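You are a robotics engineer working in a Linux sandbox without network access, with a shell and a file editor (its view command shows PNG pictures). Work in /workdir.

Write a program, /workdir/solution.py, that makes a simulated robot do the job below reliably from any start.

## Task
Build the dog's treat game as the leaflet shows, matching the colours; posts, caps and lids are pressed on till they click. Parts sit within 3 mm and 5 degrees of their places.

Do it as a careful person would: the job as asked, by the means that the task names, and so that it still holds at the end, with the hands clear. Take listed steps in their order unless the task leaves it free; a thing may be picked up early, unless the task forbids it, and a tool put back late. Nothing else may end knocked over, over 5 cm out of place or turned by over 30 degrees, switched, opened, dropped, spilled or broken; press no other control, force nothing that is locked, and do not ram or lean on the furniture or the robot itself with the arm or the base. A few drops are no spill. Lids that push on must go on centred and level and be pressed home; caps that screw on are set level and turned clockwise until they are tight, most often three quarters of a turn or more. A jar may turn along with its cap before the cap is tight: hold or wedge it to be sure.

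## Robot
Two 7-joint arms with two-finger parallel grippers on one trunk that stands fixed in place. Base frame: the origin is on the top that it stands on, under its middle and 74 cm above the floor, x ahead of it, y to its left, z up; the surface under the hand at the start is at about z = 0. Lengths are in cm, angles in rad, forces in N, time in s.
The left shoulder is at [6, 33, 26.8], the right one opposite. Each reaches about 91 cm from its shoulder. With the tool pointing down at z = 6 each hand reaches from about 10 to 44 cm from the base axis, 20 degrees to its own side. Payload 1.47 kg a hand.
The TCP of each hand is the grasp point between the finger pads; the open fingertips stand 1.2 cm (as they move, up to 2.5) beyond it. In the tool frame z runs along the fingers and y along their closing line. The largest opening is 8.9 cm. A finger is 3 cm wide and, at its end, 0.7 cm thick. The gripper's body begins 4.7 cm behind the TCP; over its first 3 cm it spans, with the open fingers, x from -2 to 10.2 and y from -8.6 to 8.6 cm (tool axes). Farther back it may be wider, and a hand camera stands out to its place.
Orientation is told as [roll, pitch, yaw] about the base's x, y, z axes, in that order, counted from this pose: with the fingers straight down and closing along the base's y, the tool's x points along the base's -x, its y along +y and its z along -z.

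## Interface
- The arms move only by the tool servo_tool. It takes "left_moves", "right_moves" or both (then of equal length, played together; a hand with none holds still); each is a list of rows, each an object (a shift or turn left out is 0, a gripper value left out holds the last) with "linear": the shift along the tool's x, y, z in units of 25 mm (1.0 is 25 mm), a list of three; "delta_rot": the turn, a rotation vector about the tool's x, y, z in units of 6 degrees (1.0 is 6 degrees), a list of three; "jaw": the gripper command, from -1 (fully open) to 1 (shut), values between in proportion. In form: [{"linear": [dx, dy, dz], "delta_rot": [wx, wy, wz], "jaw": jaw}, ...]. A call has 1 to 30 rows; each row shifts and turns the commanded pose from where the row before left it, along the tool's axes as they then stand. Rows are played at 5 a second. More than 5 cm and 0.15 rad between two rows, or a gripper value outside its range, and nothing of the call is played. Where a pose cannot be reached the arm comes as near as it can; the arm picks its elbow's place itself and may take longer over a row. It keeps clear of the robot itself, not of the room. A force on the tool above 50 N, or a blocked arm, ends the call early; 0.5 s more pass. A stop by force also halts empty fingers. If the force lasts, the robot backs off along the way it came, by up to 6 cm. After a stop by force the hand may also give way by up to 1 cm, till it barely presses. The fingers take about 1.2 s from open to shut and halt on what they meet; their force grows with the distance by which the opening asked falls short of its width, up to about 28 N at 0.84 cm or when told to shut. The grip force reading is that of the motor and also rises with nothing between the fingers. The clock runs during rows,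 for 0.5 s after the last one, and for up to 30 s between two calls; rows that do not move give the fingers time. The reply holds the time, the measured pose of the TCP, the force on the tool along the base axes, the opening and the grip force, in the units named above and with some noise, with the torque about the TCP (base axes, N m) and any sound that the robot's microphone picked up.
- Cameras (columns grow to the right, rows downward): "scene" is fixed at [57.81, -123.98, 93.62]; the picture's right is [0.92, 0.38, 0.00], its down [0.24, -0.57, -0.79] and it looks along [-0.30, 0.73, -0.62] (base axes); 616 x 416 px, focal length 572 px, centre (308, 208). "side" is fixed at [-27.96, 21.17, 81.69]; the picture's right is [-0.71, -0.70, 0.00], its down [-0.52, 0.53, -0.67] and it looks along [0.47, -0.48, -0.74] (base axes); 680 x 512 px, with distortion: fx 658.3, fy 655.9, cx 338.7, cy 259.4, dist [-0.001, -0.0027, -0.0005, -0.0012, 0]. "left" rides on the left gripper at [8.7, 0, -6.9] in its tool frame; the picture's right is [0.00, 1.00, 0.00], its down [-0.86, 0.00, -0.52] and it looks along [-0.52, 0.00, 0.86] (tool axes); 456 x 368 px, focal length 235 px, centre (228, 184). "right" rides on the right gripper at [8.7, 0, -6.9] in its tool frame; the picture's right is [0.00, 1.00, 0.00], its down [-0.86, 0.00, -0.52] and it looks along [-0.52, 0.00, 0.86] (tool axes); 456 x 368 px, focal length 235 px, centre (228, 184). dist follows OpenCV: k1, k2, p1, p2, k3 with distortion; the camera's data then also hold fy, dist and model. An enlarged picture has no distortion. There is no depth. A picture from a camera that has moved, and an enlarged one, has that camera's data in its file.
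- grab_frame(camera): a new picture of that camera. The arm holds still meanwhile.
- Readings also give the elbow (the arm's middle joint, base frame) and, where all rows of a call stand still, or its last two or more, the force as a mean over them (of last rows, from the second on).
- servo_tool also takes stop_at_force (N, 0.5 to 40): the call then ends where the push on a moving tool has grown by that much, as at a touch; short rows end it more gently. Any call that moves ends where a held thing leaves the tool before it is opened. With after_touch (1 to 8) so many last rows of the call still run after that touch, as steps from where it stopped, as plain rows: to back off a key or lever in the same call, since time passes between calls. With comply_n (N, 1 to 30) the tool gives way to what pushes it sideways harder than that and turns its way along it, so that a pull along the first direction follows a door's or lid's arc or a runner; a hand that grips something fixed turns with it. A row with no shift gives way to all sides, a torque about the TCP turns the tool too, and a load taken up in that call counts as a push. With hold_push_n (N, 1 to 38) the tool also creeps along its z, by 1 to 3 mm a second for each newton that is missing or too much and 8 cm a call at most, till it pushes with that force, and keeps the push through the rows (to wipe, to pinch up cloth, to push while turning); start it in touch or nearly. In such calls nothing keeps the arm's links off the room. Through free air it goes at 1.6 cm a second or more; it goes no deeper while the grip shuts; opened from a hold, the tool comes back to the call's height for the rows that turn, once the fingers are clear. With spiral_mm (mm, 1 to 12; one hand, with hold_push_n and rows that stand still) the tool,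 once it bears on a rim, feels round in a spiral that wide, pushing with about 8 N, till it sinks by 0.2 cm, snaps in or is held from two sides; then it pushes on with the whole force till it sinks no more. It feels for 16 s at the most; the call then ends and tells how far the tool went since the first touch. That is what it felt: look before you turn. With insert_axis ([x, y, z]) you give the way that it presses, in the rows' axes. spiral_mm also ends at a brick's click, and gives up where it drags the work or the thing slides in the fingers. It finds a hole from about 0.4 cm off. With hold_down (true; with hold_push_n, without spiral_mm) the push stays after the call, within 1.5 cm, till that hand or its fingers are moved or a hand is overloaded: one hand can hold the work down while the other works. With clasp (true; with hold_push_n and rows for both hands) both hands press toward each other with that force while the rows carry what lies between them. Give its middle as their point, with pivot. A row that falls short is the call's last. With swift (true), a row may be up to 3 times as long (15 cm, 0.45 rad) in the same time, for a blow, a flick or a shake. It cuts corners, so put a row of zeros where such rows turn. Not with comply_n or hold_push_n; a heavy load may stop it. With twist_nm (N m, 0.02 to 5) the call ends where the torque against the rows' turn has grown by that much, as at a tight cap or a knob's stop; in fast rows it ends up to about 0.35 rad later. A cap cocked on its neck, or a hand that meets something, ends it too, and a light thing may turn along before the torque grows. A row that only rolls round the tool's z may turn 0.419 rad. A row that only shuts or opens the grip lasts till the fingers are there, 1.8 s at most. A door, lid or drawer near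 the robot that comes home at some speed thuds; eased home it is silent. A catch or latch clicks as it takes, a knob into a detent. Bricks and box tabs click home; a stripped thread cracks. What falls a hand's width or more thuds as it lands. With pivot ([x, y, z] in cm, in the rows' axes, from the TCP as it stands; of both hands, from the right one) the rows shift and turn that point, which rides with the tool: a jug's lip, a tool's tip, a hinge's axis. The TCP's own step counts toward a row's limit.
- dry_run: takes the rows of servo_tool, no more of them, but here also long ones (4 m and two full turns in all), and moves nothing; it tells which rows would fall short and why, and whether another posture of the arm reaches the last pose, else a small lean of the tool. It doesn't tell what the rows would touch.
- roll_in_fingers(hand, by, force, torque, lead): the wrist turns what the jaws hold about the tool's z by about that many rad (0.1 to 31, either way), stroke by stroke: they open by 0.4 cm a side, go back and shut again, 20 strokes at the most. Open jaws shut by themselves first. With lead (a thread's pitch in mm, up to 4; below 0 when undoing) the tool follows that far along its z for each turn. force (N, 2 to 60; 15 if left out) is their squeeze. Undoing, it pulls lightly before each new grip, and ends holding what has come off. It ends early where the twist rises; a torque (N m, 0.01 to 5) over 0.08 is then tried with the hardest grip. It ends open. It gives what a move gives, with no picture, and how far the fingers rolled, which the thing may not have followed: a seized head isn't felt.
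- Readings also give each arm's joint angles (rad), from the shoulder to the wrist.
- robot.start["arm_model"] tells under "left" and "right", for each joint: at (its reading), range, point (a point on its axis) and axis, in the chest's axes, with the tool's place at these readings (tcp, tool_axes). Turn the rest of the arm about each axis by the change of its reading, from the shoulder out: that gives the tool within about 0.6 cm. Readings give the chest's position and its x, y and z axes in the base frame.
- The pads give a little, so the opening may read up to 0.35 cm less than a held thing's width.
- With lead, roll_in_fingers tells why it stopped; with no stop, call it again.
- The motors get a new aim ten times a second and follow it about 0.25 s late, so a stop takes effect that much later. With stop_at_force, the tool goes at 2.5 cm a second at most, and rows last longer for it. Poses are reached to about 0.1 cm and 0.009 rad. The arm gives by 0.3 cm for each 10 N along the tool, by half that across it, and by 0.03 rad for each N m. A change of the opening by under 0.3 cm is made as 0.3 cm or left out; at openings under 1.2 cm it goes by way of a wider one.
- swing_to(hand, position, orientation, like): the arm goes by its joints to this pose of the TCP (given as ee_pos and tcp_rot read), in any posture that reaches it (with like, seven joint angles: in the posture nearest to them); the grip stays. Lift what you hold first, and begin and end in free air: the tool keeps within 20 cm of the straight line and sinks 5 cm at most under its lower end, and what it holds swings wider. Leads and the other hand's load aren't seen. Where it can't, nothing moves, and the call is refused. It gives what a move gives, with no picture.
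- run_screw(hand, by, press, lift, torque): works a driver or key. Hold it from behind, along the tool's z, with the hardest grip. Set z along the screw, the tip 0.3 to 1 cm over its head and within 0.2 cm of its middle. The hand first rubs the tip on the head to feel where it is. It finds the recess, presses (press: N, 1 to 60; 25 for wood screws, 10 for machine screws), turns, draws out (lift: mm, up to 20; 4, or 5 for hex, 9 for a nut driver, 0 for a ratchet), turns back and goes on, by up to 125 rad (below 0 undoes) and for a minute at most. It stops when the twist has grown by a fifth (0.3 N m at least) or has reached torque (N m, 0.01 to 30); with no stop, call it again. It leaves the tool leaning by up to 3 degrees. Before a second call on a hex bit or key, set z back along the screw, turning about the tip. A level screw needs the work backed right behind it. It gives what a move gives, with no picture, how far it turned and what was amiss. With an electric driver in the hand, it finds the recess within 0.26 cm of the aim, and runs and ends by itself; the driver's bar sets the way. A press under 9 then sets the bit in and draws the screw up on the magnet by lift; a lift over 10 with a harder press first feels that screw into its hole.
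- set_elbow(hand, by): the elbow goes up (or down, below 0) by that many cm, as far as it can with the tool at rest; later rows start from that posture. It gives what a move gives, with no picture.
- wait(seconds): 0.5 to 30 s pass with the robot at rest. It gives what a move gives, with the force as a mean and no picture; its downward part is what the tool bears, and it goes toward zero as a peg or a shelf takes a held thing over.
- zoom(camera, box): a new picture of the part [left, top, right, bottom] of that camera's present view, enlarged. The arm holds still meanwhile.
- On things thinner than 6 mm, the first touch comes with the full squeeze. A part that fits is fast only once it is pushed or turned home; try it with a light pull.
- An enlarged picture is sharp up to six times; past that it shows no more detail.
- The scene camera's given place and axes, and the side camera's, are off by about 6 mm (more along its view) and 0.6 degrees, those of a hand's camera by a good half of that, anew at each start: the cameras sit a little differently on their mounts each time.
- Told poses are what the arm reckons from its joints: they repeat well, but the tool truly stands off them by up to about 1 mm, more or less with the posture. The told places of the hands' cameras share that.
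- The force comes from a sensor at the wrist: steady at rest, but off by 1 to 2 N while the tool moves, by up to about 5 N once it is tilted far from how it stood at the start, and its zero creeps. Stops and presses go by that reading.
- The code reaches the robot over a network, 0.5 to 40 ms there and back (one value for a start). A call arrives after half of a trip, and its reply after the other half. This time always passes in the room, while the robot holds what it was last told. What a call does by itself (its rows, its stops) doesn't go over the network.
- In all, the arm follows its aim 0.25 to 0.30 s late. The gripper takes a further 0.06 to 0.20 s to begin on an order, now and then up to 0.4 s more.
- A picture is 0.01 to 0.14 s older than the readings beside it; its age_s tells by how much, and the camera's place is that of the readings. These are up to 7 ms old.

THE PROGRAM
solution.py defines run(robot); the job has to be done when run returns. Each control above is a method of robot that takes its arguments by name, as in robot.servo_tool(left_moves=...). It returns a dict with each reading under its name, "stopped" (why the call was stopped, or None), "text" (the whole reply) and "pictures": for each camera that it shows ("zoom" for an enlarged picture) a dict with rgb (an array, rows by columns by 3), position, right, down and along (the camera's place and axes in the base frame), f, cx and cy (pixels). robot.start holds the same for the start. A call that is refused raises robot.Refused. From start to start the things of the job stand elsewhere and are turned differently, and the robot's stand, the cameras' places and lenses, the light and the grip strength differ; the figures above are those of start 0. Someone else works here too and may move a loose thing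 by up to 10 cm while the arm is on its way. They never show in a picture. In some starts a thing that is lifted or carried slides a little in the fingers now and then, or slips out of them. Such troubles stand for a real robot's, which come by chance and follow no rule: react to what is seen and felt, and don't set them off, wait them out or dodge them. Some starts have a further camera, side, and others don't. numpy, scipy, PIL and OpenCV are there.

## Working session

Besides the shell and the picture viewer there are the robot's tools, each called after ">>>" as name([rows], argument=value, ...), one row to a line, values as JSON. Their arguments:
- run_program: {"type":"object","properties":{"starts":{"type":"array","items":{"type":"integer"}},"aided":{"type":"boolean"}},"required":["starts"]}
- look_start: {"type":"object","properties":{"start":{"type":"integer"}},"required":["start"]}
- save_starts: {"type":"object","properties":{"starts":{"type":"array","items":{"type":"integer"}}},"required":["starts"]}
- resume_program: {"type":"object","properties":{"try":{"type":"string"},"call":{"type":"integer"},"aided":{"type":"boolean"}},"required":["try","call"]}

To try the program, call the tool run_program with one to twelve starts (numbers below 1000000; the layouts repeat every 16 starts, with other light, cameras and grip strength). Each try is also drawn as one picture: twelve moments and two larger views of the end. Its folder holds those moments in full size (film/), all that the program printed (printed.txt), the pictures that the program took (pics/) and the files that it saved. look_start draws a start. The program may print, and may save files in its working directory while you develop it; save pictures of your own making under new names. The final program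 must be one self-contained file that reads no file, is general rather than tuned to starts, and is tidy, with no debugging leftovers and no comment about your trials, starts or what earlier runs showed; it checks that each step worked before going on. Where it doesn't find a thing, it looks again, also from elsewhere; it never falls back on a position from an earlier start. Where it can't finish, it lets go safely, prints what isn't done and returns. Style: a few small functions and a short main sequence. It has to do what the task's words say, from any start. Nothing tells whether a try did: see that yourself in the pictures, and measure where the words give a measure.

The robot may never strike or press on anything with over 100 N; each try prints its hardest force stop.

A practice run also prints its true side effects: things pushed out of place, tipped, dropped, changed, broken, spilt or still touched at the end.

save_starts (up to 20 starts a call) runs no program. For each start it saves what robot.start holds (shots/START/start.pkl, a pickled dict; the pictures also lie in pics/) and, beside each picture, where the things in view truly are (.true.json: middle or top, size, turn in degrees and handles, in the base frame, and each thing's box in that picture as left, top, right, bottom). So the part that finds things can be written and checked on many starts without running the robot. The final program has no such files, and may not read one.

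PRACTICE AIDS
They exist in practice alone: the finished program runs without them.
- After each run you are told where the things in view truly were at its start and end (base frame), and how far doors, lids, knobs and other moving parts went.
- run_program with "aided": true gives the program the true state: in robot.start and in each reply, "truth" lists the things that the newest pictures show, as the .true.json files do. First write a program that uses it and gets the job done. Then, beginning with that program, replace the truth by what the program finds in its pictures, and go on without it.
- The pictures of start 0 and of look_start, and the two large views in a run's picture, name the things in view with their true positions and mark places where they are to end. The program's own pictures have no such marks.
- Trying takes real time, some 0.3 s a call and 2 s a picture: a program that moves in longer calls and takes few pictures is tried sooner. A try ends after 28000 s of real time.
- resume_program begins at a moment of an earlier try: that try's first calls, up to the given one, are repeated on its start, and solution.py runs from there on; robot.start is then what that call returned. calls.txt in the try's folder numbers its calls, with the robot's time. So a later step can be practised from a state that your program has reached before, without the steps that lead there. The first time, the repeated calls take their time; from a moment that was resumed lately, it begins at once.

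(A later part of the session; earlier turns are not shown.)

```bash
cd /workdir && cat src/a_geometry.py src/b_kit.py
```

```text
"""Builds the dog's treat game: posts, tubes, caps, lids and cups, in the leaflet's order.

Lengths are in cm, angles in rad. A pose is a 4 x 4 matrix.
"""
from contextlib import suppress
from dataclasses import dataclass
from functools import lru_cache, partial
from itertools import product

import cv2
import numpy as np
from numpy.linalg import inv, norm
from scipy.optimize import least_squares
from scipy.spatial import ConvexHull
from scipy.spatial.transform import Rotation


# ---------------------------------------------------------------- geometry

def pose(position=(0, 0, 0), turn=(0, 0, 0)):
    """The pose with this position and this rotation vector."""
    T = np.eye(4)
    T[:3, :3], T[:3, 3] = Rotation.from_rotvec(turn).as_matrix(), position
    return T


def shift(x=0., y=0., z=0.):
    return pose((x, y, z))


def turn(x=0., y=0., z=0.):
    return pose(turn=(x, y, z))


def turn_of(T):
    return Rotation.from_matrix(T[:3, :3]).as_rotvec()


def heading_of(direction):
    return np.arctan2(direction[1], direction[0])


def moved(T, points):
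    return np.asarray(points) @ T[:3, :3].T + T[:3, 3]


def unlike(A, B):
    """How much two poses differ: 1 for 15 cm, or for 20 degrees."""
    return norm((A - B)[:3, 3]) / 15 + norm((A - B)[:3, :3]) / 0.5


def wrap(angle):
    return (angle + np.pi) % (2 * np.pi) - np.pi


def box(xs, ys, zs):
    return np.array(list(product(xs, ys, zs)), float)


def lathe(*rings, n=36):
    """Points on circles about z, each given as (radius, height)."""
    a = np.arange(n) * 2 * np.pi / n
    return np.vstack([np.c_[r * np.cos(a), r * np.sin(a), np.full(n, z)] for r, z in rings])


def faces_of(points):
    """The planes that bound the points' convex hull."""
    return np.unique(ConvexHull(points).equations.round(3), axis=0)


def outside(faces, points):
    """How far each point lies outside each plane."""
    return points @ faces[:, :3].T + faces[:, 3]


def hides(faces, eye, points):
    """Whether that convex solid is in the way from the eye to each point."""
    a, b = outside(faces, eye), outside(faces, points)
    crossing = a / (a - b + 1e-12)
    return np.where(a >= b, crossing, 0).max(1) < np.minimum(np.where(a < b, crossing, 1).min(1), 1)


def hand_pose(position, heading, tilt=0.):
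    """Fingers down, the camera's side toward heading; tilt leans the fingers that way."""
    return pose(position, (0, 0, heading)) @ turn(x=np.pi) @ turn(y=tilt)


# ---------------------------------------------------------------- the kit and the hand
# A part's frame has its origin in the middle of its foot, z up and x along its slot or pins.
# The board's x runs along the row of sockets.

SOCKETS = {'red': -9.6, 'yellow': 0., 'blue': 9.6}
SOCKET_ROW, WELL_ROW, BOARD_TOP = 4., -4.32, 2.7


@dataclass
class Kind:
    symmetry: int           # turns about z that leave it the same; 0 for a round one
    width: float = 0.       # between the fingers
    grip: float = 0.        # height down to which the fingertips take it
    seat: float = 0.        # height of its foot in the finished game
    depth: float = 0.       # how far it sinks from the first touch to there
    edge: float = 0.        # from its axis to the edge that goes in first; below 0 if it goes over its mate
    hover: float = 0.       # from this far above, the camera sees it and its place apart
    press_gap: float = 0.   # opening of the fingertips that press it home; 0 if it does not click
    most_tilt: float = 0.8  # of the hand that puts it in
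    on_side: float = 90.    # its tilt, in degrees, when it has fallen over


KINDS = {
    'board': Kind(1),
    'post': Kind(2, 3.0, 9.0, 0.9, 1.8, 2.12, 12., 1.3),
    'tube': Kind(2, 4.4, 6.6, 4.1, 2.65, 0., 7.5),
    'cap': Kind(4, 3.8, 0.25, 11.7, 1.2, -2.2, 6.5, 1.3, most_tilt=0.65),
    'lid': Kind(0, 5.0, 0.25, 13.05, 1.05, -2.25, 8.5, 2.2, most_tilt=0.35),
    'cup': Kind(0, 1.86, 3.3, 1.9, 0.8, 2.5, 11., most_tilt=0.95, on_side=115.),
}


@dataclass
class Piece:
    """A convex solid, or a hole in one, whose outline is looked for in the pictures."""
    corners: np.ndarray
    colour: str
    hole: bool = False
    shows: tuple = (True, False)    # whether it shows on a standing thing (True), on a lying one (False)


def square(half, *heights):
    return box((-half, half), (-half, half), heights)


def board_pieces(colour):
    pieces = [Piece(box((-14.5, 14.5), (-8.5, 8.5), (0.3, BOARD_TOP)), colour)]
    for name, x in SOCKETS.items():
        pieces += [Piece(square(half, BOARD_TOP) + (x, SOCKET_ROW, 0), name, hole)
                   for half, hole in ((2.2, False), (1.56, True))]
        pieces.append(Piece(lathe((2.63, BOARD_TOP)) + (x, WELL_ROW, 0), 'pale', hole=True))
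    return pieces


def tube_pieces(colour):
    bosses = [moved(shift(z=6.5) @ turn(y=side * np.pi / 2), lathe((0.8, 2.15), (0.8, 3.1))) for side in (1, -1)]
    return [Piece(lathe((2.2, 0), (2.2, 0.8)), colour), Piece(lathe((2.2, 0), (2.2, 10)), colour, shows=(False,)),
            Piece(lathe((1.93, 10)), colour, hole=True, shows=(True,)),
            *[Piece(corners, colour, shows=(True,)) for corners in (lathe((2.2, 10)), *bosses)]]


SHAPES = {
    'board': board_pieces,
    'post': lambda colour: [Piece(square(1.486, 0.01, 11.99), colour)],
    'tube': tube_pieces,
    'cap': lambda colour: [Piece(square(1.885, 0.01, 1.99), colour)],
    'lid': lambda colour: [Piece(lathe((2.5, 0), (2.5, 1.5)), colour)],
    'cup': lambda colour: [Piece(lathe((2.5, 0), (2.5, 1.2), (1.7, 3.1)), colour),
                           Piece(lathe((0.93, 3), (0.93, 4.6)), colour)],
}


def marks(name):
    """What the outline does not tell: a face's normal, points on a hollow in it and points beside them."""
    if name == 'post':
        cuts = [((0, 0, 1), box((-1.2, -0.9, 0.9, 1.2), [0], [12]))]
        cuts += [((x, 0, 0), box([1.5 * x], [0], (10.4, 10.8, 11.2, 11.6))) for x in (1, -1)]
        return [(normal, cut, cut + (0, 1, 0), cut - (0, 1, 0)) for normal, cut in cuts]
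    if name == 'cap':
        ring = np.vstack([moved(turn(z=i * np.pi / 2), box([1], (-0.6, 0, 0.6), [0])) for i in range(4)])
        return [((0, 0, -1), 1.3 * ring, 1.72 * ring)]
    return [((0, 0, -1), lathe((1.95, 0)), lathe((2.36, 0)))] if name == 'lid' else []


class Thing:
    def __init__(self, name, colour, place=None):
        self.name, self.colour, self.kind = name, colour, KINDS[name]
        self.pieces = SHAPES[name](colour)
        self.corners = np.vstack([piece.corners for piece in self.pieces])
        self.middle, self.height = (self.corners.min(0) + self.corners.max(0)) / 2, self.corners[:, 2].max()
        pins = box((-4.5, 4.5), (0,), (6.5,)) if name == 'tube' else self.corners[:0]
        self.faces = faces_of(np.vstack([self.corners, pins]))
        self.place = None if place is None else shift(*place, self.kind.seat)   # on the board
        self.local = self.base = None   # once it is built in, its base is the board and it moves with that
        self.taken_from = None          # its pose when it was last picked up
        self.presses, self.clicked, self.done = 0, False, False

    def __str__(self):
        return self.name if self.name in ('board', 'tube') else f'{self.colour} {self.name}'

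    @property
    def pose(self):
        return self.base.pose @ self.local if self.base else self.local

    @pose.setter
    def pose(self, T):
        self.local = inv(self.base.pose) @ T if self.base else T

    def rest_on(self, base):
        self.base, self.pose = base, self.pose

    def centre(self):
        return moved(self.pose, self.middle)

    def upright(self):
        return self.pose[2, 2] > 0.9

    def lowest(self):
        return moved(self.pose, self.corners)[:, 2].min()

    def rests(self):
        """Poses in which it can lie on the table, with its middle over the origin."""
        tilts = (0, self.kind.on_side, 180)[:3 if self.name == 'cup' else 2]
        poses = [turn(x=np.radians(tilt)) @ shift(*-self.middle) for tilt in tilts]
        return [shift(z=-moved(T, self.corners)[:, 2].min()) @ T for T in poses]

    def settle(self, tolerance):
        """Lays it flat on the table or the board, if it is within that angle of a pose in which it can lie."""
        up = self.pose[2, :3]
        side = np.pi / 2 * round(heading_of(up) / (np.pi / 2)) if self.name in ('post', 'cap') else heading_of(up)
        ups = [moved(turn(z=side) @ turn(y=tilt), (0, 0, 1)) for tilt in np.radians((0, self.kind.on_side, 180))]
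        axis = np.cross(max(ups, key=up.dot), up)
        if norm(axis) < tolerance:
            self.pose = self.pose @ shift(*self.middle) @ turn(*axis) @ shift(*-self.middle)
        level = 0 if self.lowest() < 2 else BOARD_TOP
        if self.lowest() < level + 0.9:
            self.pose = shift(z=level - self.lowest()) @ self.pose

    def hull(self):
        return self.faces @ inv(self.pose)


def parts_in_order():
    sockets = [(colour, (x, SOCKET_ROW)) for colour, x in SOCKETS.items()]
    between = [(x / 2, SOCKET_ROW) for x in SOCKETS.values() if x]
    return ([Thing('post', *socket) for socket in sockets] + [Thing('tube', 'pale', place) for place in between]
            + [Thing('cap', *socket) for socket in sockets] + [Thing('lid', 'orange', place) for place in between]
            + [Thing('cup', 'green', (x, WELL_ROW)) for x in SOCKETS.values()])


def alike(part, T):
    """The poses in which the part would look the same as at T."""
    n = part.kind.symmetry or 48
    return [T @ turn(z=2 * np.pi * i / n) for i in range(n)]


def tip_depth(gap):
    """How far the fingertips stand beyond the TCP."""
    return np.interp(gap, (1.8, 3.8, 5, 6.5, 8.9), (2.5, 2.4, 2.26, 1.97, 1.2))


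def finger_boxes(gap):
    """The fingers as ranges of x, y and z in the tool's frame."""
    y, tip = gap / 2, tip_depth(gap)
    one = [((-1.5, 1.5), (y, y + 0.8), (tip - 1.7, tip)), ((-1.5, 1.5), (y, y + 1.9), (tip - 4.2, tip - 1.7)),
           ((-2, 2), (y, y + 4.2), (-8, tip - 4.7))]
    return one + [(xs, (-ys[1], -ys[0]), zs) for xs, ys, zs in one]


WRIST_POINTS = box((-4, 0, 4), np.linspace(-9.5, 9.5, 7), (-4, 0, 4))

# The robot's fixed body: the foot, plate and leaning pole of its trunk, and the columns of its arms.
BODY = [faces_of(points) for points in (
    lathe((5.1, 0), (5.1, 3), n=12), box((-13, 7), (-2.6, 2.6), (3, 8.3)),
    moved(shift(0.3, 0, 8) @ turn(y=-0.245), lathe((1.5, 0), (1.5, 80), n=8)),
    *[lathe((6.4, 0), (4, 30), n=12) + (6, y, 0) for y in (33, -33)])]


def room_to_body(points):
    return min(outside(faces, points).max(1).min() for faces in BODY)


@lru_cache
def hand_points(gap):
    """Points that fill the fingers, the hand's body, its camera and the knuckles."""
    y = np.interp(gap, (0, 3, 8.9), (5.2, 6.6, 8.7))
    body = [((-6.2, 4), (-6, 6), (-22, -7.7)), ((2, 10.2), (-2.2, 2.2), (-13, -4.7)), ((-1, 1), (-y, y), (-7, -4))]
    return np.vstack([box(*(np.linspace(a, b, min(5, int((b - a) / 0.9) + 2)) for a, b in ranges))
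                      for ranges in finger_boxes(gap) + body])
```

```bash
cd /workdir && cat src/c_vision.py; cat dev/x12.py; cat dev/lib.py; ls runs | tail -30
```

```text
# ---------------------------------------------------------------- seeing

# Typical values of log(red / green) and log(blue / green).
COLOURS = {
    'grey': [(0, 0), (-0.07, 0.04), (0.04, -0.08), (-0.06, 0.2)],
    'table': [(-0.16, 0.09), (-0.24, 0.17)],
    'wood': [(0.14, -0.24), (0.21, -0.38), (0.28, -0.5)],
    'red': [(0.55, 0.02), (0.95, -0.1)],
    'orange': [(0.38, -0.33), (0.46, -0.62), (0.56, -0.95)],
    'yellow': [(0.11, -0.6), (0.16, -1.05)],
    'green': [(-0.45, -0.28), (-0.8, -0.52), (-0.3, -0.6)],
    'blue': [(-0.29, 0.38), (-0.58, 0.54)],
}
TABLE_HUE = np.array([-0.2, 0.12])


def hues_of(rgb):
    logs = np.log(cv2.GaussianBlur(np.float32(rgb), (0, 0), 0.7) + 6)
    return logs[..., ::2] - logs[..., 1:2]


def commonest_hue(rgb):
    """Of the hues that the table could have under a colour cast, the one that the picture shows most."""
    counts = np.histogramdd((hues_of(rgb) - TABLE_HUE).reshape(-1, 2), 61, [(-0.305, 0.305)] * 2)[0]
    peak = np.unravel_index(cv2.GaussianBlur(counts, (0, 0), 2).argmax(), counts.shape)
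    return TABLE_HUE + (np.array(peak) - 30) / 100


def colour_maps(rgb, table_hue):
    """For each colour, 1 where it shows. The table, which has about that hue, tells the camera's colour cast."""
    hues = hues_of(rgb)
    table = norm(hues - table_hue, axis=2) < 0.13
    a, b = np.moveaxis(hues + TABLE_HUE - (np.median(hues[table], 0) if table.mean() > 0.2 else table_hue), 2, 0)
    nearest = np.argmin([np.min([np.hypot(a - p, b - q) for p, q in typical], 0) for typical in COLOURS.values()], 0)
    return {name: np.float32(nearest == i) for i, name in enumerate(COLOURS)}


def camera_pose(picture):
    axes = np.array([picture['right'], picture['down'], picture['along']]).T
    return pose(picture['position'], Rotation.from_matrix(axes).as_rotvec())


def sample(image, uv):
    uv = np.float32(uv)
    flat = uv.reshape(-1, uv.shape[-2], 2)
    values = [cv2.remap(image, flat[i:i + 30000], None, cv2.INTER_LINEAR) for i in range(0, len(flat), 30000)]
    return np.concatenate(values).reshape(uv.shape[:-1] + image.shape[2:])


class View:
    """A picture with its camera, and each pixel's colour by name."""

    def __init__(self, picture, arm=None):
        self.arm, self.told = arm, camera_pose(picture)
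        self.f, self.centre = picture['f'], np.array([picture['cx'], picture['cy']]) - 0.5
        self.rgb = cv2.GaussianBlur(np.float32(picture['rgb']), (0, 0), 0.7)
        self.size = np.array(self.rgb.shape[1::-1])
        self.maps = colour_maps(picture['rgb'], np.median(arm.table_hues, 0) if arm else TABLE_HUE)
        self.maps['pale'] = np.log(self.rgb.min(2) + 10) / 0.3
        fingers = [moved(arm.pose, box(*ranges)) for ranges in finger_boxes(arm.gap + 0.2)] if arm else []
        self.fingers = [faces_of(corners) for corners in fingers]
        self.clear = np.ones(self.size[::-1], np.float32)   # 0 where the fingers hide the scene
        for corners in fingers and [*fingers, np.vstack(fingers[2::3])]:
            cv2.fillConvexPoly(self.clear, self.polygon(corners), 0)

    def camera(self):
        return self.told @ self.arm.mount_error if self.arm else self.told

    def project(self, points):
        q = moved(inv(self.camera()), points)
        return q[..., :2] / np.maximum(q[..., 2:], 0.5) * self.f + self.centre

    def shows(self, uv, margin=3):
        return ((uv > margin) & (uv < self.size - 1 - margin)).all(-1)

    def sees(self, thing):
        """The share of the thing that is in the picture and not behind the fingers."""
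        return sample(self.clear, self.project(moved(thing.pose, thing.corners))).mean()

    def scale(self, point):
        """Pixels for each cm at that point."""
        return self.f / norm(point - self.told[:3, 3])

    def polygon(self, points):
        return cv2.convexHull(np.int32(np.clip(self.project(points), -3e4, 3e4).round()))

    def paint(self, things):
        """For each pixel the number of the colour that these things should give it."""
        image, eye = np.zeros(self.size[::-1], np.uint8), self.told[:3, 3]
        for thing in sorted(things, key=lambda thing: (thing.name != 'board', -norm(thing.centre() - eye))):
            for piece in thing.pieces if thing.name != 'tube' else []:
                number = 0 if piece.hole else list(COLOURS).index(piece.colour)
                cv2.fillConvexPoly(image, self.polygon(moved(thing.pose, piece.corners)), number)
        return image

    def outline(self, thing, others):
        """Yields each piece's colour, the points of its outline that should show, and their outward normals."""
        painted = self.paint([thing, *others])
        solids = self.fingers + [other.hull() for other in others if norm(other.centre() - thing.centre()) < 30]
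        for piece in [piece for piece in thing.pieces if (abs(thing.pose[2, 2]) > 0.7) in piece.shows]:
            uv = self.project(moved(thing.pose, piece.corners))
            order = cv2.convexHull(np.float32(uv), returnPoints=False)[:, 0]
            uv, corners = uv[order], piece.corners[np.r_[order, order[0]]]
            length = np.r_[0, np.cumsum(norm(np.diff(corners, axis=0), axis=1))]
            along = np.arange(0.1, length[-1], max(0.2, length[-1] / 150))
            points = np.column_stack([np.interp(along, length, c) for c in corners.T])
            way = (np.roll(uv, -1, 0) - uv)[np.searchsorted(length, along) - 1]
            normals = way[:, ::-1] * (1, -1) / (norm(way, axis=1)[:, None] + 1e-9) * (-1 if piece.hole else 1)
            placed = moved(thing.pose, points)
            uv = self.project(placed)
            keep = self.shows(uv, 5)
            for faces in solids:
                keep &= ~hides(faces, self.camera()[:3, 3], placed)
            if piece.colour != 'pale':
                beside = np.int32((uv + 3 * normals)[keep].round())
                keep[keep] = painted[beside[:, 1], beside[:, 0]] != list(COLOURS).index(piece.colour)
            if keep.any():
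                yield piece.colour, points[keep], normals[keep]

    def edges(self, uv, normals, colour, reach):
        """Where that colour ends along each normal, within reach pixels, and whether it does."""
        steps = np.arange(-reach - 3, reach + 3.1, 0.5)
        rays = uv[:, None] + normals[:, None] * steps[:, None]
        values = sample(self.maps[colour], rays)
        drop = np.clip(values[:, :-6] - values[:, 6:], 0, None)
        best = np.argmax(np.minimum(drop, 1) * (1 - 0.5 * (steps[3:-3] / (reach + 2)) ** 2) + 0.01 * drop, 1)
        found = drop[np.arange(len(uv)), best] > (0.2 if colour == 'pale' else 0.45)
        rgb = sample(self.rgb, rays)
        contrast, at = norm(rgb[:, 2:] - rgb[:, :-2], axis=2) ** 3, steps[3:-3][best]
        for _ in range(2):
            weights = contrast * (abs(steps[1:-1] - at[:, None]) <= 1.6) + 1e-9
            at = weights @ steps[1:-1] / weights.sum(1)
        return uv + normals * at[:, None], found & self.shows(uv + normals * at[:, None])

    def evidence(self, colour, known, around):
        """For each pixel: 1 where it speaks for a further thing of that colour, -1 where against."""
        maps = self.maps
        if colour == 'pale':
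            scale, pale = self.scale(around), maps['pale']
            usual = cv2.medianBlur(np.uint8(pale * 12), min(int(12 * scale), 250) | 1) / np.float32(12)
            white = np.uint8(pale > np.median(pale[self.clear > 0]) + 1.2)
            _, labels, stats, _ = cv2.connectedComponentsWithStats(white)
            large = cv2.dilate(white * (stats[labels, cv2.CC_STAT_AREA] > 90 * scale ** 2), np.ones((5, 5)))
            paler = (pale - usual) * (maps['table'] + maps['grey']) * (1 - large)
            return np.clip(cv2.dilate(paler, np.ones((3, 3))) * 2 - 0.5, -0.5, 1) * self.clear
        votes = 1.2 * maps[colour] - 0.2 - 0.8 * (maps['table'] + (colour != 'wood') * maps['wood'])
        taken = np.uint8(self.paint(known) == list(COLOURS).index(colour))
        return votes * (cv2.dilate(taken, np.ones((5, 5))) == 0) * self.clear


# How far a thing may be off its expected pose: shifts along x, y and z, and turns about them.
ON_TABLE = (1, 1, 0.05, 0.003, 0.003, 0.3)
ROUGHLY = (1, 1, 0.3, 0.05, 0.05, 0.3)
ANYHOW = (1.5, 1.5, 1.5, 0.3, 0.3, 0.3)
SEATED = (0.1, 0.1, 0.1, 0.015, 0.015, 0.03)
IN_HAND = (0.5, 0.1, 0.3, 0.01, 0.1, 0.015)
ROLLS_IN_HAND = (0.5, 0.1, 0.3, 0.015, 0.1, 0.15)


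def fit(thing, views, others, spread, reach=0.6, axes=np.eye(4), riders=(), camera_spread=()):
    """Moves the thing till its outline lies on the edges seen; returns the share of it that does.

    The riders move along and count as a part of it. With camera_spread the error in the mounting
    of the views' camera is found too.
    """
    frame, spread = pose(thing.centre(), turn_of(axes)), np.r_[spread, camera_spread]
    start, x, share = inv(frame) @ thing.pose, np.zeros(len(spread)), 0.

    def misses(x):
        thing.pose = frame @ pose(x[:3], x[3:6]) @ start
        if camera_spread:
            views[0].arm.mount_error = pose(x[6:9], x[9:])
        return np.concatenate([((view.project(moved(member.pose, points)) - edges) * normals).sum(1)
                               for view, member, points, normals, edges in seen]) / scales

    def residuals(x):
        miss, soft = misses(x), np.maximum(reach / 5, 0.4 / scales)
        tamed = np.sign(miss) * soft * np.sqrt(np.log1p((miss / soft) ** 2))
        return np.r_[tamed / np.maximum(0.015, 0.3 / scales) * np.sqrt(30 / len(miss)), x / spread]

    for reach in (reach, reach / 2, 0.2, 0.1):
        seen, scales, wanted = [], [], 0
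        for view, member in product(views, (thing, *riders)):
            scale = view.scale(member.centre())
            rest = [other for other in (thing, *others) if other is not member]
            for colour, points, normals in view.outline(member, rest):
                uv = view.project(moved(member.pose, points))
                edges, found = view.edges(uv, normals, colour, max(2, round(reach * scale)))
                seen.append((view, member, points[found], normals[found], edges[found]))
                scales += [scale] * found.sum()
                wanted += len(points)
        if len(scales) < 12:
            return 0.
        scales = np.array(scales)
        x = least_squares(residuals, x, x_scale=spread, max_nfev=25, ftol=1e-4).x
        share = np.sum(abs(misses(x)) < np.maximum(0.06, 1.2 / scales)) / wanted
    return share


def probes(thing, rest):
    """Groups of points on the thing: the colour that should show, the points, and how to sum them up."""
    if thing.name == 'tube':
        wall = lathe((2.07, 10), n=14) if abs(rest[2, 2]) > 0.7 else box((-1.4, 0, 1.4), [0], (2, 4, 6, 8, 9.4))
        pins = box((-3.8, -2.9, -2.4, 2.4, 2.9, 3.8), [0], [6.5])
        return [('pale', points, np.mean) for points in (wall, lathe((1.5, 0.5), n=8), pins)]
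    groups = []
    for piece in thing.pieces:
        middle = piece.corners.mean(0)
        corners = piece.corners[::max(1, len(piece.corners) // 12)] - middle
        if piece.colour == thing.colour:
            points = np.vstack([middle + corners * size for size in (0.85, 0.55, 0.2)])
            groups += [(piece.colour, points, np.mean)] * (3 if thing.name == 'board' else 1)
        elif not piece.hole:
            groups.append((piece.colour, middle + lathe((1.2, 0), (1.9, 0), (2.6, 0), n=8), np.max))
    return groups


def search(thing, views, others, around, radius, rest=np.eye(4), heights=(0,), least=0.2):
    """Yields the likeliest poses of the thing lying like rest at one of these heights, best first."""
    groups = probes(thing, rest)
    votes = [{colour: view.evidence(colour, others, around) for colour in {group[0] for group in groups}}
             for view in views]
    line = np.arange(-radius, radius, 1.2 if thing.name == 'board' else 0.5)
    places = box(line + around[0], line + around[1], heights)
    for other in others:
        places = places[outside(other.hull(), places + (0, 0, 1)).max(1) > 0.8]

    def scores(places, T, groups):
        total, weight = 0., 0.6
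        for view, vote in zip(views, votes):
            for colour, points, sum_up in groups:
                uv = view.project(places[:, None] + moved(T, points))
                total += sum_up(sample(vote[colour], uv), 1) / len(groups)
                weight += sample(view.clear, uv).mean(1) / len(groups)
        return total / weight

    colour, points, _ = groups[0]
    if thing.name != 'tube' or abs(rest[2, 2]) < 0.7:
        points = points.mean(0) + (points - points.mean(0))[::2] * 0.4
    places = places[np.argsort(-scores(places, rest, [(colour, points, np.mean)]))[:500 * min(4, len(heights))]]
    symmetry = thing.kind.symmetry if abs(rest[2, 2]) > 0.7 else 1
    turns = [turn(z=yaw) @ rest for yaw in np.arange(0, 2 * np.pi / symmetry, np.pi / 18)] if symmetry else [rest]
    table = np.array([scores(places, T, groups) for T in turns])
    least = max(least, 0.7 * table.max())
    log('   search', thing, table.max())  #D
    for _ in range(3):
        i, j = np.unravel_index(np.argmax(table), table.shape)
        if table[i, j] > least:
            yield pose(places[j]) @ turns[i]
        table[:, norm(places - places[j], axis=1) < 5] = 0


def fit_best(thing, starts, views, *arguments, **options):
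    """Fits the thing from each of these poses and keeps the best, or the first if that is nearly as good."""
    results = [(0., 0., thing.pose)]
    for i, thing.pose in enumerate(starts):
        share = fit(thing, views, *arguments, **options)
        share *= min(1, max(view.sees(thing) for view in views) / 0.6)
        results.append((share * (1 if i else 1.1), share, thing.pose))
    _, share, thing.pose = max(results, key=lambda result: result[0])
    return share


def orient(part, views):
    """Of the poses with the same outline, gives the part the one whose slot or hollow is seen where it should be."""
    def score(T):
        total = 0.
        for view, (normal, *points) in product(views, marks(part.name)):
            ray = view.told[:3, 3] - moved(T, points[0][0])
            uv = view.project(moved(T, points))
            hollow, *beside = np.log(sample(view.rgb, uv).max(2) + 10)
            total += (max(0, T[:3, :3] @ normal @ ray / norm(ray) - 0.1) * sample(view.clear, uv).mean()
                      * (min(np.median(abs((hollow - beside).sum(0))), 0.3) - 0.08))
        return total

    flip = shift(z=part.height) @ turn(x=np.pi)
    poses = [part.pose @ T for T in (np.eye(4), turn(z=np.pi / 2), flip, flip @ turn(z=np.pi / 2))]
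    log('orient', part, np.array([score(T) for T in poses]))  #D
    part.pose = max(poses[:4 if part.name == 'post' else 3], key=lambda T: score(T) + 0.007 * (T is poses[0]))
# practice only: opens the fingers in mid-carry
CHANCE=1
_carry=carry; _done=set(); _rng=[None]
def carry(bench,part,goal):
    if _rng[0] is None: _rng[0]=np.random.default_rng(int(abs(bench.robot.start['pictures']['scene']['position'][0])*1000)+SEED)
    rng=_rng[0]; arm=bench.arm
    if id(part) not in _done:
        _done.add(id(part))
        if rng.random()<CHANCE:
            poses=arm.arc(arm.pose,goal,17+norm(moved(arm.held,part.corners),axis=1).max())
            rows=rows_along([arm.pose,*poses],3.5,0.13)
            n=int(rng.integers(0,max(2,len(rows)*0.5))); rows=(rows+[{}]*3)[:n+2]; rows[n]=dict(rows[n],jaw=float(1-2*(arm.gap+1.5)/8.9))
            arm.load=None; arm.play(rows); arm.call('wait',seconds=0.5); arm.grip(0)
            log('DROP',part,n,arm.pose[:3,3]); part.pose=pose(arm.pose[:3,3]*(1,1,0))
            raise Trouble('test drop')
    _carry(bench,part,goal)
SEED=1
def run(robot):
    bench = Bench(robot)
    persist(bench, survey, tries=3)
    print('posts done:', all(persist(bench, build_in, part) for part in bench.parts[:3]))
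import sys,os,glob,json,time
sys.path.insert(0,'/workdir/dev')
from util import load, truth
exec(''.join(open(f).read() for f in sorted(glob.glob('/workdir/src/*.py'))))
np.set_printoptions(precision=2,suppress=True,linewidth=160)
def yaw_of(T): return np.degrees(np.arctan2(T[1,0],T[0,0]))
def draw(view,things,sc=2,others=()):
    im=cv2.resize(np.clip(view.rgb,0,255).astype(np.uint8)[...,::-1],None,fx=sc,fy=sc,interpolation=cv2.INTER_CUBIC).copy()
    things=[t for t in things if t.pose is not None]
    for t in things:
        for c,P,n in view.outline(t,[o for o in [*things,*others] if o is not t]):
            for u in view.project(moved(t.pose,P)): cv2.circle(im,tuple(np.round((u+0.5)*sc-0.5).astype(int)),1 if sc>1.5 else 0,(255,0,255),-1)
    return im
def tile(ims,cols,out='dev/a.png'):
    H=max(i.shape[0] for i in ims);W=max(i.shape[1] for i in ims)
    M=np.zeros(((len(ims)+cols-1)//cols*H,cols*W,3),np.uint8)
    for k,i in enumerate(ims): M[k//cols*H:k//cols*H+i.shape[0],k%cols*W:k%cols*W+i.shape[1]]=i
    cv2.imwrite(out,M)
def log(*a): print(*[f'{x:.2f}' if isinstance(x,(float,np.floating)) else x for x in a])
def load_bench(f):
    import pickle
    d=pickle.load(open(f,'rb')); b=object.__new__(Bench); b.board,b.parts=Thing('board','wood'),parts_in_order(); b.board.pose=d['board']
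    for p,(T,base,c) in zip(b.parts,d['parts']):
        p.base=b.board if base else None; p.clicked=c
        if T is not None: p.pose=T
    b.arms=[]
    for a in d['arms']:
        x=object.__new__(Arm); x.table_hues=[TABLE_HUE]; vars(x).update(a); x.beyond=[]; b.arms.append(x)
    b.arm=b.arms[1]; b.overviews=[]
    for v in d['views']:
        x=object.__new__(View); vars(x).update(v); x.arm={'left':b.arms[0],'right':b.arms[1],None:None}[v['side']]
        x.free=np.float32(np.unpackbits(v['free'])[:np.prod(v['size'])].reshape(v['size'][::-1])); b.overviews.append(x)
    return b,(b.parts[d['part']] if d['part'] is not None else None),d['truth']
MOUNT=pose((8.7,0,-6.9),Rotation.from_matrix(np.array([[0,1,0],[-0.857,0,-0.515],[-0.515,0,0.857]]).T).as_rotvec())
def load_view(b,f,gap=0.,wide=None):
    p=load(f); w=load(wide) if wide else p
    arm=b.arms[0 if 'left' in (wide or f) else 1]; arm.pose=camera_pose(w)@inv(MOUNT); arm.gap=gap
    return View(p,arm)
039_start4003
039_start4009
040_start4005
040_start4009
040_start74
041_start5001
041_start5002
041_start5003
041_start5004
041_start5005
041_start5006
041_start5007
041_start5008
041_start5009
041_start5010
041_start5011
041_start5012
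042_start5010
043_start5010
044_start5010
045_start5010
046_start5010
047_start5010
048_start5010
049_start10
049_start13
049_start14
049_start2
049_start4
049_start9
```

```bash
cd /workdir && cat dev/story.py dev/pics.py dev/brief.sh; ls runs/049_start13 | head -40; cut -c1-260 runs/049_start13/log.txt | grep -v '^   search' | head -220
```

```text
import sys
L=[l.split() for l in open(sys.argv[1]+'/calls.txt')]
s='';t0=0
for l in L[int(sys.argv[2]):int(sys.argv[3])]:
    t=float(l[1]); k=l[3]
    c={'servo_tool':'%.1f'%(t-t0),'wait':'w','grab_frame':'G%s'%l[0],'zoom':'Z','dry_run':'\n[%s]D'%l[0],'set_elbow':'E'}.get(k,k)
    s+=c+' '; t0=t
print(s)
import sys,glob,cv2,numpy as np
d=sys.argv[1]; ims=[]
for n in sys.argv[3:]:
    f=min(glob.glob(f'{d}/pics/*[tm].png'),key=lambda f:abs(int(f.split('/')[-1].split('_')[0])-int(n)-0.9))
    im=cv2.resize(cv2.imread(f),(456,368)); cv2.putText(im,f.split('/')[-1],(5,15),0,0.5,(0,255,255),1); ims.append(im)
c=int(sys.argv[2]); M=np.zeros((368*((len(ims)+c-1)//c),456*c,3),np.uint8)
for k,i in enumerate(ims): M[k//c*368:k//c*368+368,k%c*456:k%c*456+456]=i
cv2.imwrite('/workdir/dev/a.png',M)
#!/bin/bash
# brief.sh run [starts]: the story of each try in a few lines
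r=$1; shift
for d in $( [ $# -gt 0 ] && for s in "$@"; do echo runs/${r}_start$s; done || ls -d runs/${r}_start* ); do
echo "## $d  $(grep ===== $d/log.txt | uniq | wc -l) parts  $(tail -1 $d/calls.txt)"
grep -E "DROP|TROUBLE|truth|False \[|out of place|   ! " $d/log.txt | grep -v "heard: snap" | grep -v "t=[0-9.]*  \['heard: thud" | sed -E 's/stopped in row [0-9]+ //; s/; the commanded.*//; s/ +/ /g' | cut -c1-150 | uniq
grep -A3 Traceback $d/printed.txt >/dev/null && tail -4 $d/printed.txt
done
calls.txt
film
film.png
fit001.jpg
fit002.jpg
fit003.jpg
fit004.jpg
fit005.jpg
fit006.jpg
fit007.jpg
fit008.jpg
fit009.jpg
fit010.jpg
fit011.jpg
fit012.jpg
fit013.jpg
fit014.jpg
fit015.jpg
fit016.jpg
fit017.jpg
fit018.jpg
fit019.jpg
fit020.jpg
fit021.jpg
fit022.jpg
fit023.jpg
fit024.jpg
fit025.jpg
fit026.jpg
fit027.jpg
fit028.jpg
fit029.jpg
fit030.jpg
fit031.jpg
fit032.jpg
fit033.jpg
fit034.jpg
fit035.jpg
fit036.jpg
fit037.jpg
fit#1 t=49.3 board 0.89 [ 25.93 -22.05   1.33] -91.88
fit#2 t=77.2 board 0.98 [ 25.8  -22.13   1.5 ] -91.63
mount [-0.05  0.19 -0.06] [-0.08  0.1  -0.24]
find red post 0.94 [8.29 6.23 5.98]
find yellow post 0.96 [ 9.09 -7.32  6.05]
find blue post 0.97 [  8.42 -15.07   5.98]
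find tube 0.75 [ 19.6  -45.29   5.04]
find tube 0.66 [ 22.03 -57.2    5.05]
find red cap 0.99 [16.86  7.79  0.98]
find yellow cap 0.79 [20.04 -3.18  1.  ]
find blue cap 0.91 [29.87  0.95  1.02]
find orange lid 0.84 [41.23  2.31  0.85]
find orange lid 0.95 [40.29 10.63  0.81]
find green cup 0.95 [ 31.02 -56.72   2.32]
find green cup 0.97 [ 36.17 -43.4    2.28]
find green cup 0.96 [ 30.93 -68.78   2.33]
===== red post
plan red post right 0.29 build [39.3   1.51 11.42 -0.84  0.   -0.  ] [31.52  0.7  12.34  0.84  0.   -0.  ]
find red post 0.97 [8.33 6.23 5.98]
find red cap 1.00 [16.98  7.79  0.96]
find yellow cap 0.80 [20.2  -3.27  0.95]
orient red post [-0.07  0.17 -0.01  0.  ]
fit#3 t=94.4 red post 0.95 [8.36 6.25 5.99] 124.49
plan red post right -9.73 build [39.32  1.51 11.43 -0.91 -0.    0.  ] [31.52  0.7  12.34 -0.73 -0.   -0.  ]
last look 0.95 0.07
   ! t=107.0  ['heard: thud']
DROP red post 3 [ 8.29  6.17 28.57]
TROUBLE 1 t=109.5 red post test drop
fit#4 t=120.3 board 0.89 [ 25.82 -22.15   1.5 ] -91.60
orient red post [ 0.07 -0.09  0.02 -0.11]
fit#5 t=139.3 red post 0.92 [15.4  -1.53  1.48] 5.47 [14.83  4.44  1.46][89.74  4.18  4.4 ]
    truth red post [ 0.   -0.13 -0.02] 90 90
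find red cap 1.00 [17.01  7.75  0.97]
find yellow cap 0.81 [20.32 -3.33  0.96]
find blue cap 0.68 [30.02  0.96  0.99]
find orange lid 0.87 [41.45  2.27  0.86]
find orange lid 0.84 [40.49 10.63  0.8 ]
error red post [10.72 14.99 -5.29] [ 72.89 -63.98 -64.25]
===== red post
plan red post right 34.59 drag [32.84  1.28  5.97  0.68 -0.   -0.  ] [35.16  1.2   5.97  0.76 -0.   -0.  ]
slid [ 0.09  0.07 -0.26]
fit#6 t=166.7 board 0.90 [ 25.79 -22.17   1.48] -91.60
orient red post [ 0.06 -0.1   0.   -0.1 ]
fit#7 t=183.7 red post 0.94 [16.75 -0.93  1.42] 17.36 [14.96  4.8   1.42][89.26 13.45 13.8 ]
    truth red post [ 0.05 -0.13 -0.08] 90 90
find red cap 0.99 [16.98  7.71  0.97]
find yellow cap 0.79 [21.92 -2.65  1.  ]
find blue cap 0.64 [29.99  0.91  0.96]
find orange lid 0.98 [41.65  2.14  0.75]
find orange lid 0.95 [40.6  10.61  0.8 ]
error red post [11.38 13.64 -5.25] [ 77.64 -55.2  -55.17]
plan red post right 33.70 stand [34.31  1.26  2.73 -2.53 -0.   -0.  ] [36.   -1.36  2.73  1.3   0.   -0.  ]
find red post 0.94 [16.71 -0.77  1.55]
find yellow cap 0.49 [21.9  -2.42  0.88]
find blue cap 0.99 [30.02  1.09  0.87]
orient red post [-0.   -0.06  0.   -0.04]
fit#8 t=195.8 red post 0.93 [16.71 -0.76  1.49] 17.44
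plan red post right 23.90 stand [34.46  1.26  2.73 -2.53 -0.   -0.  ] [36.   -1.36  2.73  1.3   0.   -0.  ]
last look 0.93 0.08
carry 24.24
set down [ 0.09  0.02 -0.02] [-0.37  0.14 -0.95  2.64  0.27  0.43 -1.5 ]
plan red post right 15.42 stand [36.27 -1.33  3.11  1.28 -0.5   0.15] [36.   -1.36  6.42  1.3   1.01 -0.28]
find red post 0.97 [ 14.18 -68.2    1.45]
orient red post [-0.   -0.07  0.   -0.02]
fit#9 t=239.0 red post 0.97 [ 14.21 -68.21   1.49] 86.72
plan red post right 5.42 stand [36.27 -1.33  3.11  1.27 -0.5   0.15] [36.   -1.36  6.42  1.3   1.01 -0.28]
last look 0.97 0.07
carry 24.26
set down [ 0.02 -0.02  0.02] [ 0.17 -0.55 -2.06  2.54  0.76  0.82 -2.49]
plan red post right 0.16 build [36.46 -1.32 11.43 -0.31  0.   -0.  ] [31.48  0.7  12.3   0.84 -0.01 -0.  ]
find red post 0.97 [ 15.14 -68.17   5.92]
find green cup 0.98 [ 30.93 -56.72   2.3 ]
find green cup 0.97 [ 30.85 -68.77   2.32]
orient red post [ 0.24 -0.05 -0.01  0.  ]
fit#10 t=278.0 red post 0.97 [ 15.14 -68.18   5.99] 86.30
plan red post right -9.84 build [36.35 -1.32 11.43 -0.32 -0.    0.  ] [31.48  0.7  12.3   0.84 -0.01 -0.  ]
last look 0.97 0.11
carry 28.60
orient red post [ 0.18  0.05 -0.02  0.  ]
fit#11 t=301.8 red post 0.75 [ 29.82 -12.56  20.61] -91.43 [-0.    0.01 11.44][  -0.65   -0.82 -179.81] [ 0.04  0.06 11.41][  -0.     -0.45 -179.81]
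fit#12 t=301.8 board 0.94 [ 25.77 -22.13   1.48] -91.63
fit#13 t=301.8 board 0.00 [ 25.77 -22.13   1.48] -91.62
over [-0.71  0.71  0.  ] [ 2.41 -1.45  4.67] [-4.32 -4.6  -0.34]
dipped [-0.71  0.71  0.  ] [ 1.19 -1.58 -3.92] [-4.48 -4.39  0.17]
righted [-0.71  0.71  0.  ] [-0.77  0.25 -4.55] [-0.18 -0.38  0.08]
lowered [-0.71  0.71  0.  ] [ -0.58   0.35 -16.88] [-0.29  0.31  0.14]
   ! t=327.4 stopped in row 16 (right hand): the force on the tool changed by as much as was asked; the commanded pose now  ['heard: snap']
pressed 22 0.05 1
fit#14 t=329.7 board 0.86 [ 25.79 -22.08   1.49] -91.68
fit#15 t=329.7 red post 0.91 [ 30.05 -12.54   6.86] -91.51
error red post [-0.05  0.   -0.03] [-0.22  0.37  0.17]
===== yellow post
plan yellow post right 0.30 build [25.88  1.45 11.49 -0.49  0.   -0.  ] [26.08  0.43 12.35  1.11 -0.   -0.  ]
find yellow post 0.95 [ 9.09 -7.28  6.06]
find blue post 0.96 [  8.42 -15.17   5.92]
orient yellow post [ 0.23 -0.06 -0.01  0.  ]
fit#16 t=339.5 yellow post 0.96 [ 9.08 -7.29  5.99] 55.76
   dry 25 right hand would fall short: row 11 (row 11: joint 1, 2 at its end (1 is at the shoulder); short by 0.5 cm and 0.0 rad; another posture of the arm reaches the last pose)
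   dry 11 right hand would fall short: row 11 (row 11: joint 1, 2 at its end (1 is at the shoulder); short by 0.5 cm and 0.0 rad; another posture of the arm reaches the last pose)
no reach right -9.71 [25.89  1.45 11.43 -0.48 -0.    0.  ] [26.09  0.43 12.35  1.11 -0.   -0.  ] True
plan yellow post right -8.21 build [26.05  1.45 11.61 -0.48  0.07  0.13] [26.17  0.43 12.53  1.11 -0.14  0.06]
last look 0.96 0.01
   ! t=353.0  ['heard: thud']
DROP yellow post 4 [12.26 -7.64 28.82]
TROUBLE 2 t=355.6 yellow post test drop
fit#17 t=367.8 board 0.89 [ 25.8  -22.11   1.48] -91.61
orient yellow post [-0.03 -0.07  0.08 -0.11]
fit#18 t=385.6 yellow post 0.90 [6.18 2.35 1.41] 10.45 [ 7.27 -3.55  1.42][89.57 -8.28 -8.13]
    truth yellow post [-0.02 -0.05 -0.09] 90 90
find red cap 1.00 [16.99  7.78  0.99]
find yellow cap 0.81 [21.95 -2.65  0.88]
find blue cap 0.67 [30.06  0.92  0.84]
find orange lid 0.89 [41.48  2.28  0.77]
find green cup 0.99 [ 36.32 -43.44   2.27]
error yellow post [23.9  24.29 -5.3 ] [-74.41  60.17 -60.42]
===== yellow post
   dry 25 right hand would fall short: row 7, 8, 9, 10, 11, 12, 13 (row 7: the arm would meet the other arm; short by 1.0 cm and 0.052 rad; another posture of the arm reaches the last pose)
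   dry 11 right hand would fall short: row 7, 8, 9, 10, 11 (row 7: the arm would meet the other arm; short by 1.0 cm and 0.052 rad; no clear posture reaches the last pose from here; it does with the tool turned by [0.262, 0.052, 0.0] rad about the base axes)
no reach right 20.36 [40.7   1.59  3.11  0.16 -0.08  0.51] [36.   -1.36 11.42  1.3   1.01 -0.28] True
   dry 25 right hand would fall short: row 8, 9, 10, 11, 12 (row 8: the arm would meet the other arm; short by 0.9 cm and 0.035 rad; another posture of the arm reaches the last pose)
   dry 11 right hand would fall short: row 8, 9, 10, 11 (row 8: the arm would meet the other arm; short by 0.9 cm and 0.035 rad; another posture of the arm reaches the last pose)
no reach right 35.97 [40.34  1.59  3.02  0.16 -0.05  0.3 ] [36.   -1.36  3.02  1.3  -0.29  0.08] True
   dry 25 right hand would fall short: row 10, 11, 12 (row 10: the arm would meet the other arm; short by 18.5 cm and 0.0 rad; another posture of the arm reaches the last pose)
   dry 11 right hand would fall short: row 10, 11 (row 10: the arm would meet the other arm; short by 18.5 cm and 0.0 rad; another posture of the arm reaches the last pose)
no reach right 37.80 [40.03  1.59  2.89  0.17 -0.02  0.15] [36.   -1.36  2.89  1.3  -0.14  0.04] True
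plan yellow post right 40.69 stand [39.69  1.59  2.73  0.17  0.    0.  ] [36.   -1.36  2.73  1.3  -0.   -0.  ]
find yellow post 0.90 [6.17 2.38 1.5 ]
find red cap 1.00 [17.08  7.81  0.91]
orient yellow post [ 0.06 -0.08  0.   -0.03]
fit#19 t=396.8 yellow post 0.91 [6.16 2.4  1.49] 10.57
   dry 25 right hand would fall short: row 11 (row 11: the arm would meet the robot's body; short by 4.5 cm and 0.0 rad; another posture of the arm reaches the last pose)
   dry 11 right hand would fall short: row 11 (row 11: the arm would meet the robot's body; short by 4.5 cm and 0.0 rad; no clear posture reaches the last pose from here)
no reach right 31.01 [39.73  1.59  2.73  0.17  0.    0.  ] [36.   -1.36  2.73  1.3  -0.   -0.  ] True
plan yellow post left 42.95 stand [25.94 -1.6   2.89  0.21  0.03 -0.15] [36.   -0.74  2.89  1.84  0.14  0.04]
find yellow post 0.56 [6.19 2.34 1.51]
find red cap 1.00 [17.08  7.87  0.92]
orient yellow post [ 0.   -0.06  0.    0.19]
fit#20 t=417.6 yellow post 0.56 [6.19 2.32 1.49] -41.25
   dry 25 left hand would fall short: row 11, 12 (row 11: the arm would meet the robot's body; short by 4.6 cm and 0.0 rad; another posture of the arm reaches the last pose)
   dry 11 left hand would fall short: row 11 (row 11: the arm would meet the robot's body; short by 4.6 cm and 0.0 rad; no clear posture reaches the last pose from here)
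no reach left 55.43 [29.61 -1.57  3.02  0.18  0.05 -0.29] [36.   -0.74  3.02 -1.3  -0.29 -0.08] True
   dry 25 left hand would fall short: row 10, 11, 12 (row 10: joint 2, 4 at its end (1 is at the shoulder); short by 1.8 cm and 0.0 rad; another posture of the arm reaches the last pose)
   dry 11 left hand would fall short: row 10, 11 (row 10: joint 2, 4 at its end (1 is at the shoulder); short by 1.8 cm and 0.0 rad; no clear posture reaches the last pose from here)
no reach left 55.96 [29.34 -1.57  3.1   0.19  0.08 -0.44] [36.   -0.74  3.1  -1.3  -0.43 -0.12] True
   dry 25 right hand would fall short: row 11 (row 11: the arm would meet the robot's body; short by 4.1 cm and 0.0 rad; another posture of the arm reaches the last pose)
   dry 11 right hand would fall short: row 11 (row 11: the arm would meet the robot's body; short by 4.1 cm and 0.0 rad; no clear posture reaches the last pose from here)
no reach right 56.85 [30.36  1.53  3.02  0.22  0.07 -0.29] [36.   -1.36  3.02 -1.84 -0.29  0.08] True
   dry 25 right hand would fall short: row 11 (row 11: the arm would meet the robot's body; short by 4.4 cm and 0.0 rad; another posture of the arm reaches the last pose)
   dry 11 right hand would fall short: row 11 (row 11: the arm would meet the robot's body; short by 4.4 cm and 0.0 rad; no clear posture reaches the last pose from here)
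no reach right 57.17 [30.67  1.54  2.89  0.22  0.03 -0.15] [36.   -1.36  2.89 -1.84 -0.14  0.04] True
   dry 16 right hand would fall short: row 12, 13, 14, 15, 16 (row 12: the arm would meet the robot's body; short by 7.0 cm and 0.0 rad; another posture of the arm reaches the last pose)
no reach right 67.24 [42.27  1.68  3.61  2.25  0.47  0.38] [37.08  1.56  3.61  2.37  0.42  0.43] False
plan yellow post right 70.48 push [43.72  1.61  3.61  1.92  0.56  0.21] [40.45  1.58  3.61  1.95  0.56  0.22]
slid [ 0.03  0.   -0.  ]
fit#21 t=476.4 board 0.89 [ 25.79 -22.11   1.45] -91.62
orient yellow post [-0.03 -0.11  0.03 -0.1 ]
fit#22 t=496.4 yellow post 0.93 [ 7.01 -0.07  1.49] 12.23 [ 8.28 -5.93  1.57][88.9  -9.63 -9.54]
    truth yellow post [ 0.01 -0.07 -0.01] 90 91
find red cap 1.00 [16.99  7.76  0.93]
find yellow cap 0.80 [21.97 -2.65  0.88]
find blue cap 0.64 [30.04  0.93  0.81]
find orange lid 0.87 [41.45  2.26  0.78]
find orange lid 0.88 [40.42 10.65  0.81]
error yellow post [21.5  23.39 -5.28] [-75.13  58.83 -59.07]
   dry 25 left hand would fall short: row 11 (row 11: the arm would meet the robot's body; short by 4.5 cm and 0.0 rad; another posture of the arm reaches the last pose)
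   dry 11 left hand would fall short: row 11 (row 11: the arm would meet the robot's body; short by 4.5 cm and 0.0 rad; no clear posture reaches the last pose from here)
no reach left 56.93 [28.43 -1.57  2.89  0.21  0.03 -0.15] [36.   -0.74  2.89  1.84  0.14  0.04] True
plan yellow post right 65.29 stand [31.62  1.53  3.1   0.25  0.11 -0.44] [36.   -1.36  3.1   1.3   0.43 -0.12]
TROUBLE 3 t=518.7 yellow post the right hand fell short of its aim
fit#23 t=533.0 board 0.88 [ 25.82 -22.11   1.47] -91.61
orient yellow post [-0.01 -0.12  0.03 -0.1 ]
fit#24 t=550.1 yellow post 0.92 [ 6.98 -0.09  1.45] 12.15 [ 8.25 -5.95  1.51][89.08 -9.5  -9.56]
    truth yellow post [-0.02 -0.09 -0.05] 90 91
find red cap 1.00 [16.98  7.8   0.95]
find yellow cap 0.80 [21.95 -2.61  0.89]
find blue cap 0.67 [30.07  0.92  0.78]
find orange lid 0.91 [41.43  2.31  0.81]
find green cup 1.00 [ 36.29 -43.42   2.26]
error yellow post [21.49 23.45 -5.31] [-75.1   58.92 -59.12]
===== yellow post
   dry 25 left hand would fall short: row 11 (row 11: the arm would meet the robot's body; short by 4.8 cm and 0.0 rad; another posture of the arm reaches the last pose)
   dry 11 left hand would fall short: row 11 (row 11: the arm would meet the robot's body; short by 4.8 cm and 0.0 rad; no clear posture reaches the last pose from here)
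no reach left 65.94 [28.79 -1.57  2.73  0.21 -0.   -0.  ] [36.   -0.74  2.73  1.84 -0.   -0.  ] True
plan yellow post left 64.05 push [41.63 -1.51  3.61 -1.63 -0.6   0.03] [38.13 -1.51  3.61 -1.63 -0.6   0.04]
slid [0.09 0.02 0.01]
fit#25 t=597.0 board 0.96 [ 25.98 -22.16   1.53] -91.52
orient yellow post [ 0.01 -0.11  0.11 -0.1 ]
fit#26 t=611.1 yellow post 0.94 [6.98 2.3  1.24] 10.90 [ 8.11 -3.59  1.26][89.49 -8.39 -8.72]
    truth yellow post [ 0.08  0.   -0.26] 90 90
find blue post 0.99 [  8.59 -15.1    5.91]
find red cap 0.99 [17.09  7.83  0.92]
find yellow cap 0.96 [22.04 -2.29  0.86]
find blue cap 0.69 [30.16  1.1   0.76]
find orange lid 0.90 [41.54  2.35  0.84]
find orange lid 0.92 [40.51 10.68  0.83]
error yellow post [23.95 23.64 -5.31] [-74.43  60.09 -59.93]
plan yellow post right 48.31 stand [39.4   1.57  2.89  0.2   0.03 -0.15] [36.   -1.36  2.89  1.3   0.14 -0.04]
find yellow post 0.88 [6.88 2.25 1.56]
find red cap 1.00 [17.09  7.78  0.87]
orient yellow post [ 0.03 -0.07  0.    0.14]
fit#27 t=629.9 yellow post 0.86 [6.86 2.3  1.49] -70.18
   dry 25 right hand would fall short: row 10, 11 (row 10: the arm would meet the robot's body; short by 1.8 cm and 0.0 rad; another posture of the arm reaches the last pose)
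   dry 11 right hand would fall short: row 10, 11 (row 10: the arm would meet the robot's body; short by 1.8 cm and 0.0 rad; no clear posture reaches the last pose from here)
no reach right 55.14 [30.13  1.51  3.1   0.25  0.11 -0.44] [36.   -1.36  3.1  -1.84 -0.43  0.12] True
   dry 25 right hand would fall short: row 11 (row 11: the arm would meet the robot's body; short by 4.7 cm and 0.0 rad; another posture of the arm reaches the last pose)
   dry 11 right hand would fall short: row 11 (row 11: the arm would meet the robot's body; short by 4.7 cm and 0.0 rad; no clear posture reaches the last pose from here)
no reach right 56.37 [31.03  1.52  2.73  0.24  0.    0.  ] [36.   -1.36  2.73 -1.84  0.   -0.  ] True
plan yellow post left 53.34 drag [30.24 -1.5   6.38 -1.25 -0.57 -0.19] [28.9  -1.06  6.38 -1.69 -0.6   0.07]
slid [-3.06 -1.43 -3.54]
fit#28 t=677.9 board 0.97 [ 25.95 -22.14   1.5 ] -91.50
orient yellow post [-0.02 -0.09  0.13 -0.1 ]
fit#29 t=692.0 yellow post 0.90 [6.08 2.32 1.23] 11.59 [ 7.29 -3.56  1.2 ][-89.38  -9.05   9.13]
    truth yellow post [ 0.08  0.02 -0.27] 90 90
find blue post 0.99 [  8.61 -15.13   5.91]
find red cap 1.00 [21.12  9.69  0.99]
find yellow cap 0.99 [22.01 -2.46  0.84]
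find blue cap 0.57 [30.4   1.28  0.73]
find orange lid 0.87 [41.56  2.3   0.85]
find orange lid 0.88 [40.55 10.64  0.84]
error yellow post [23.93 24.5  -5.25] [-74.64  59.63 -59.36]
```

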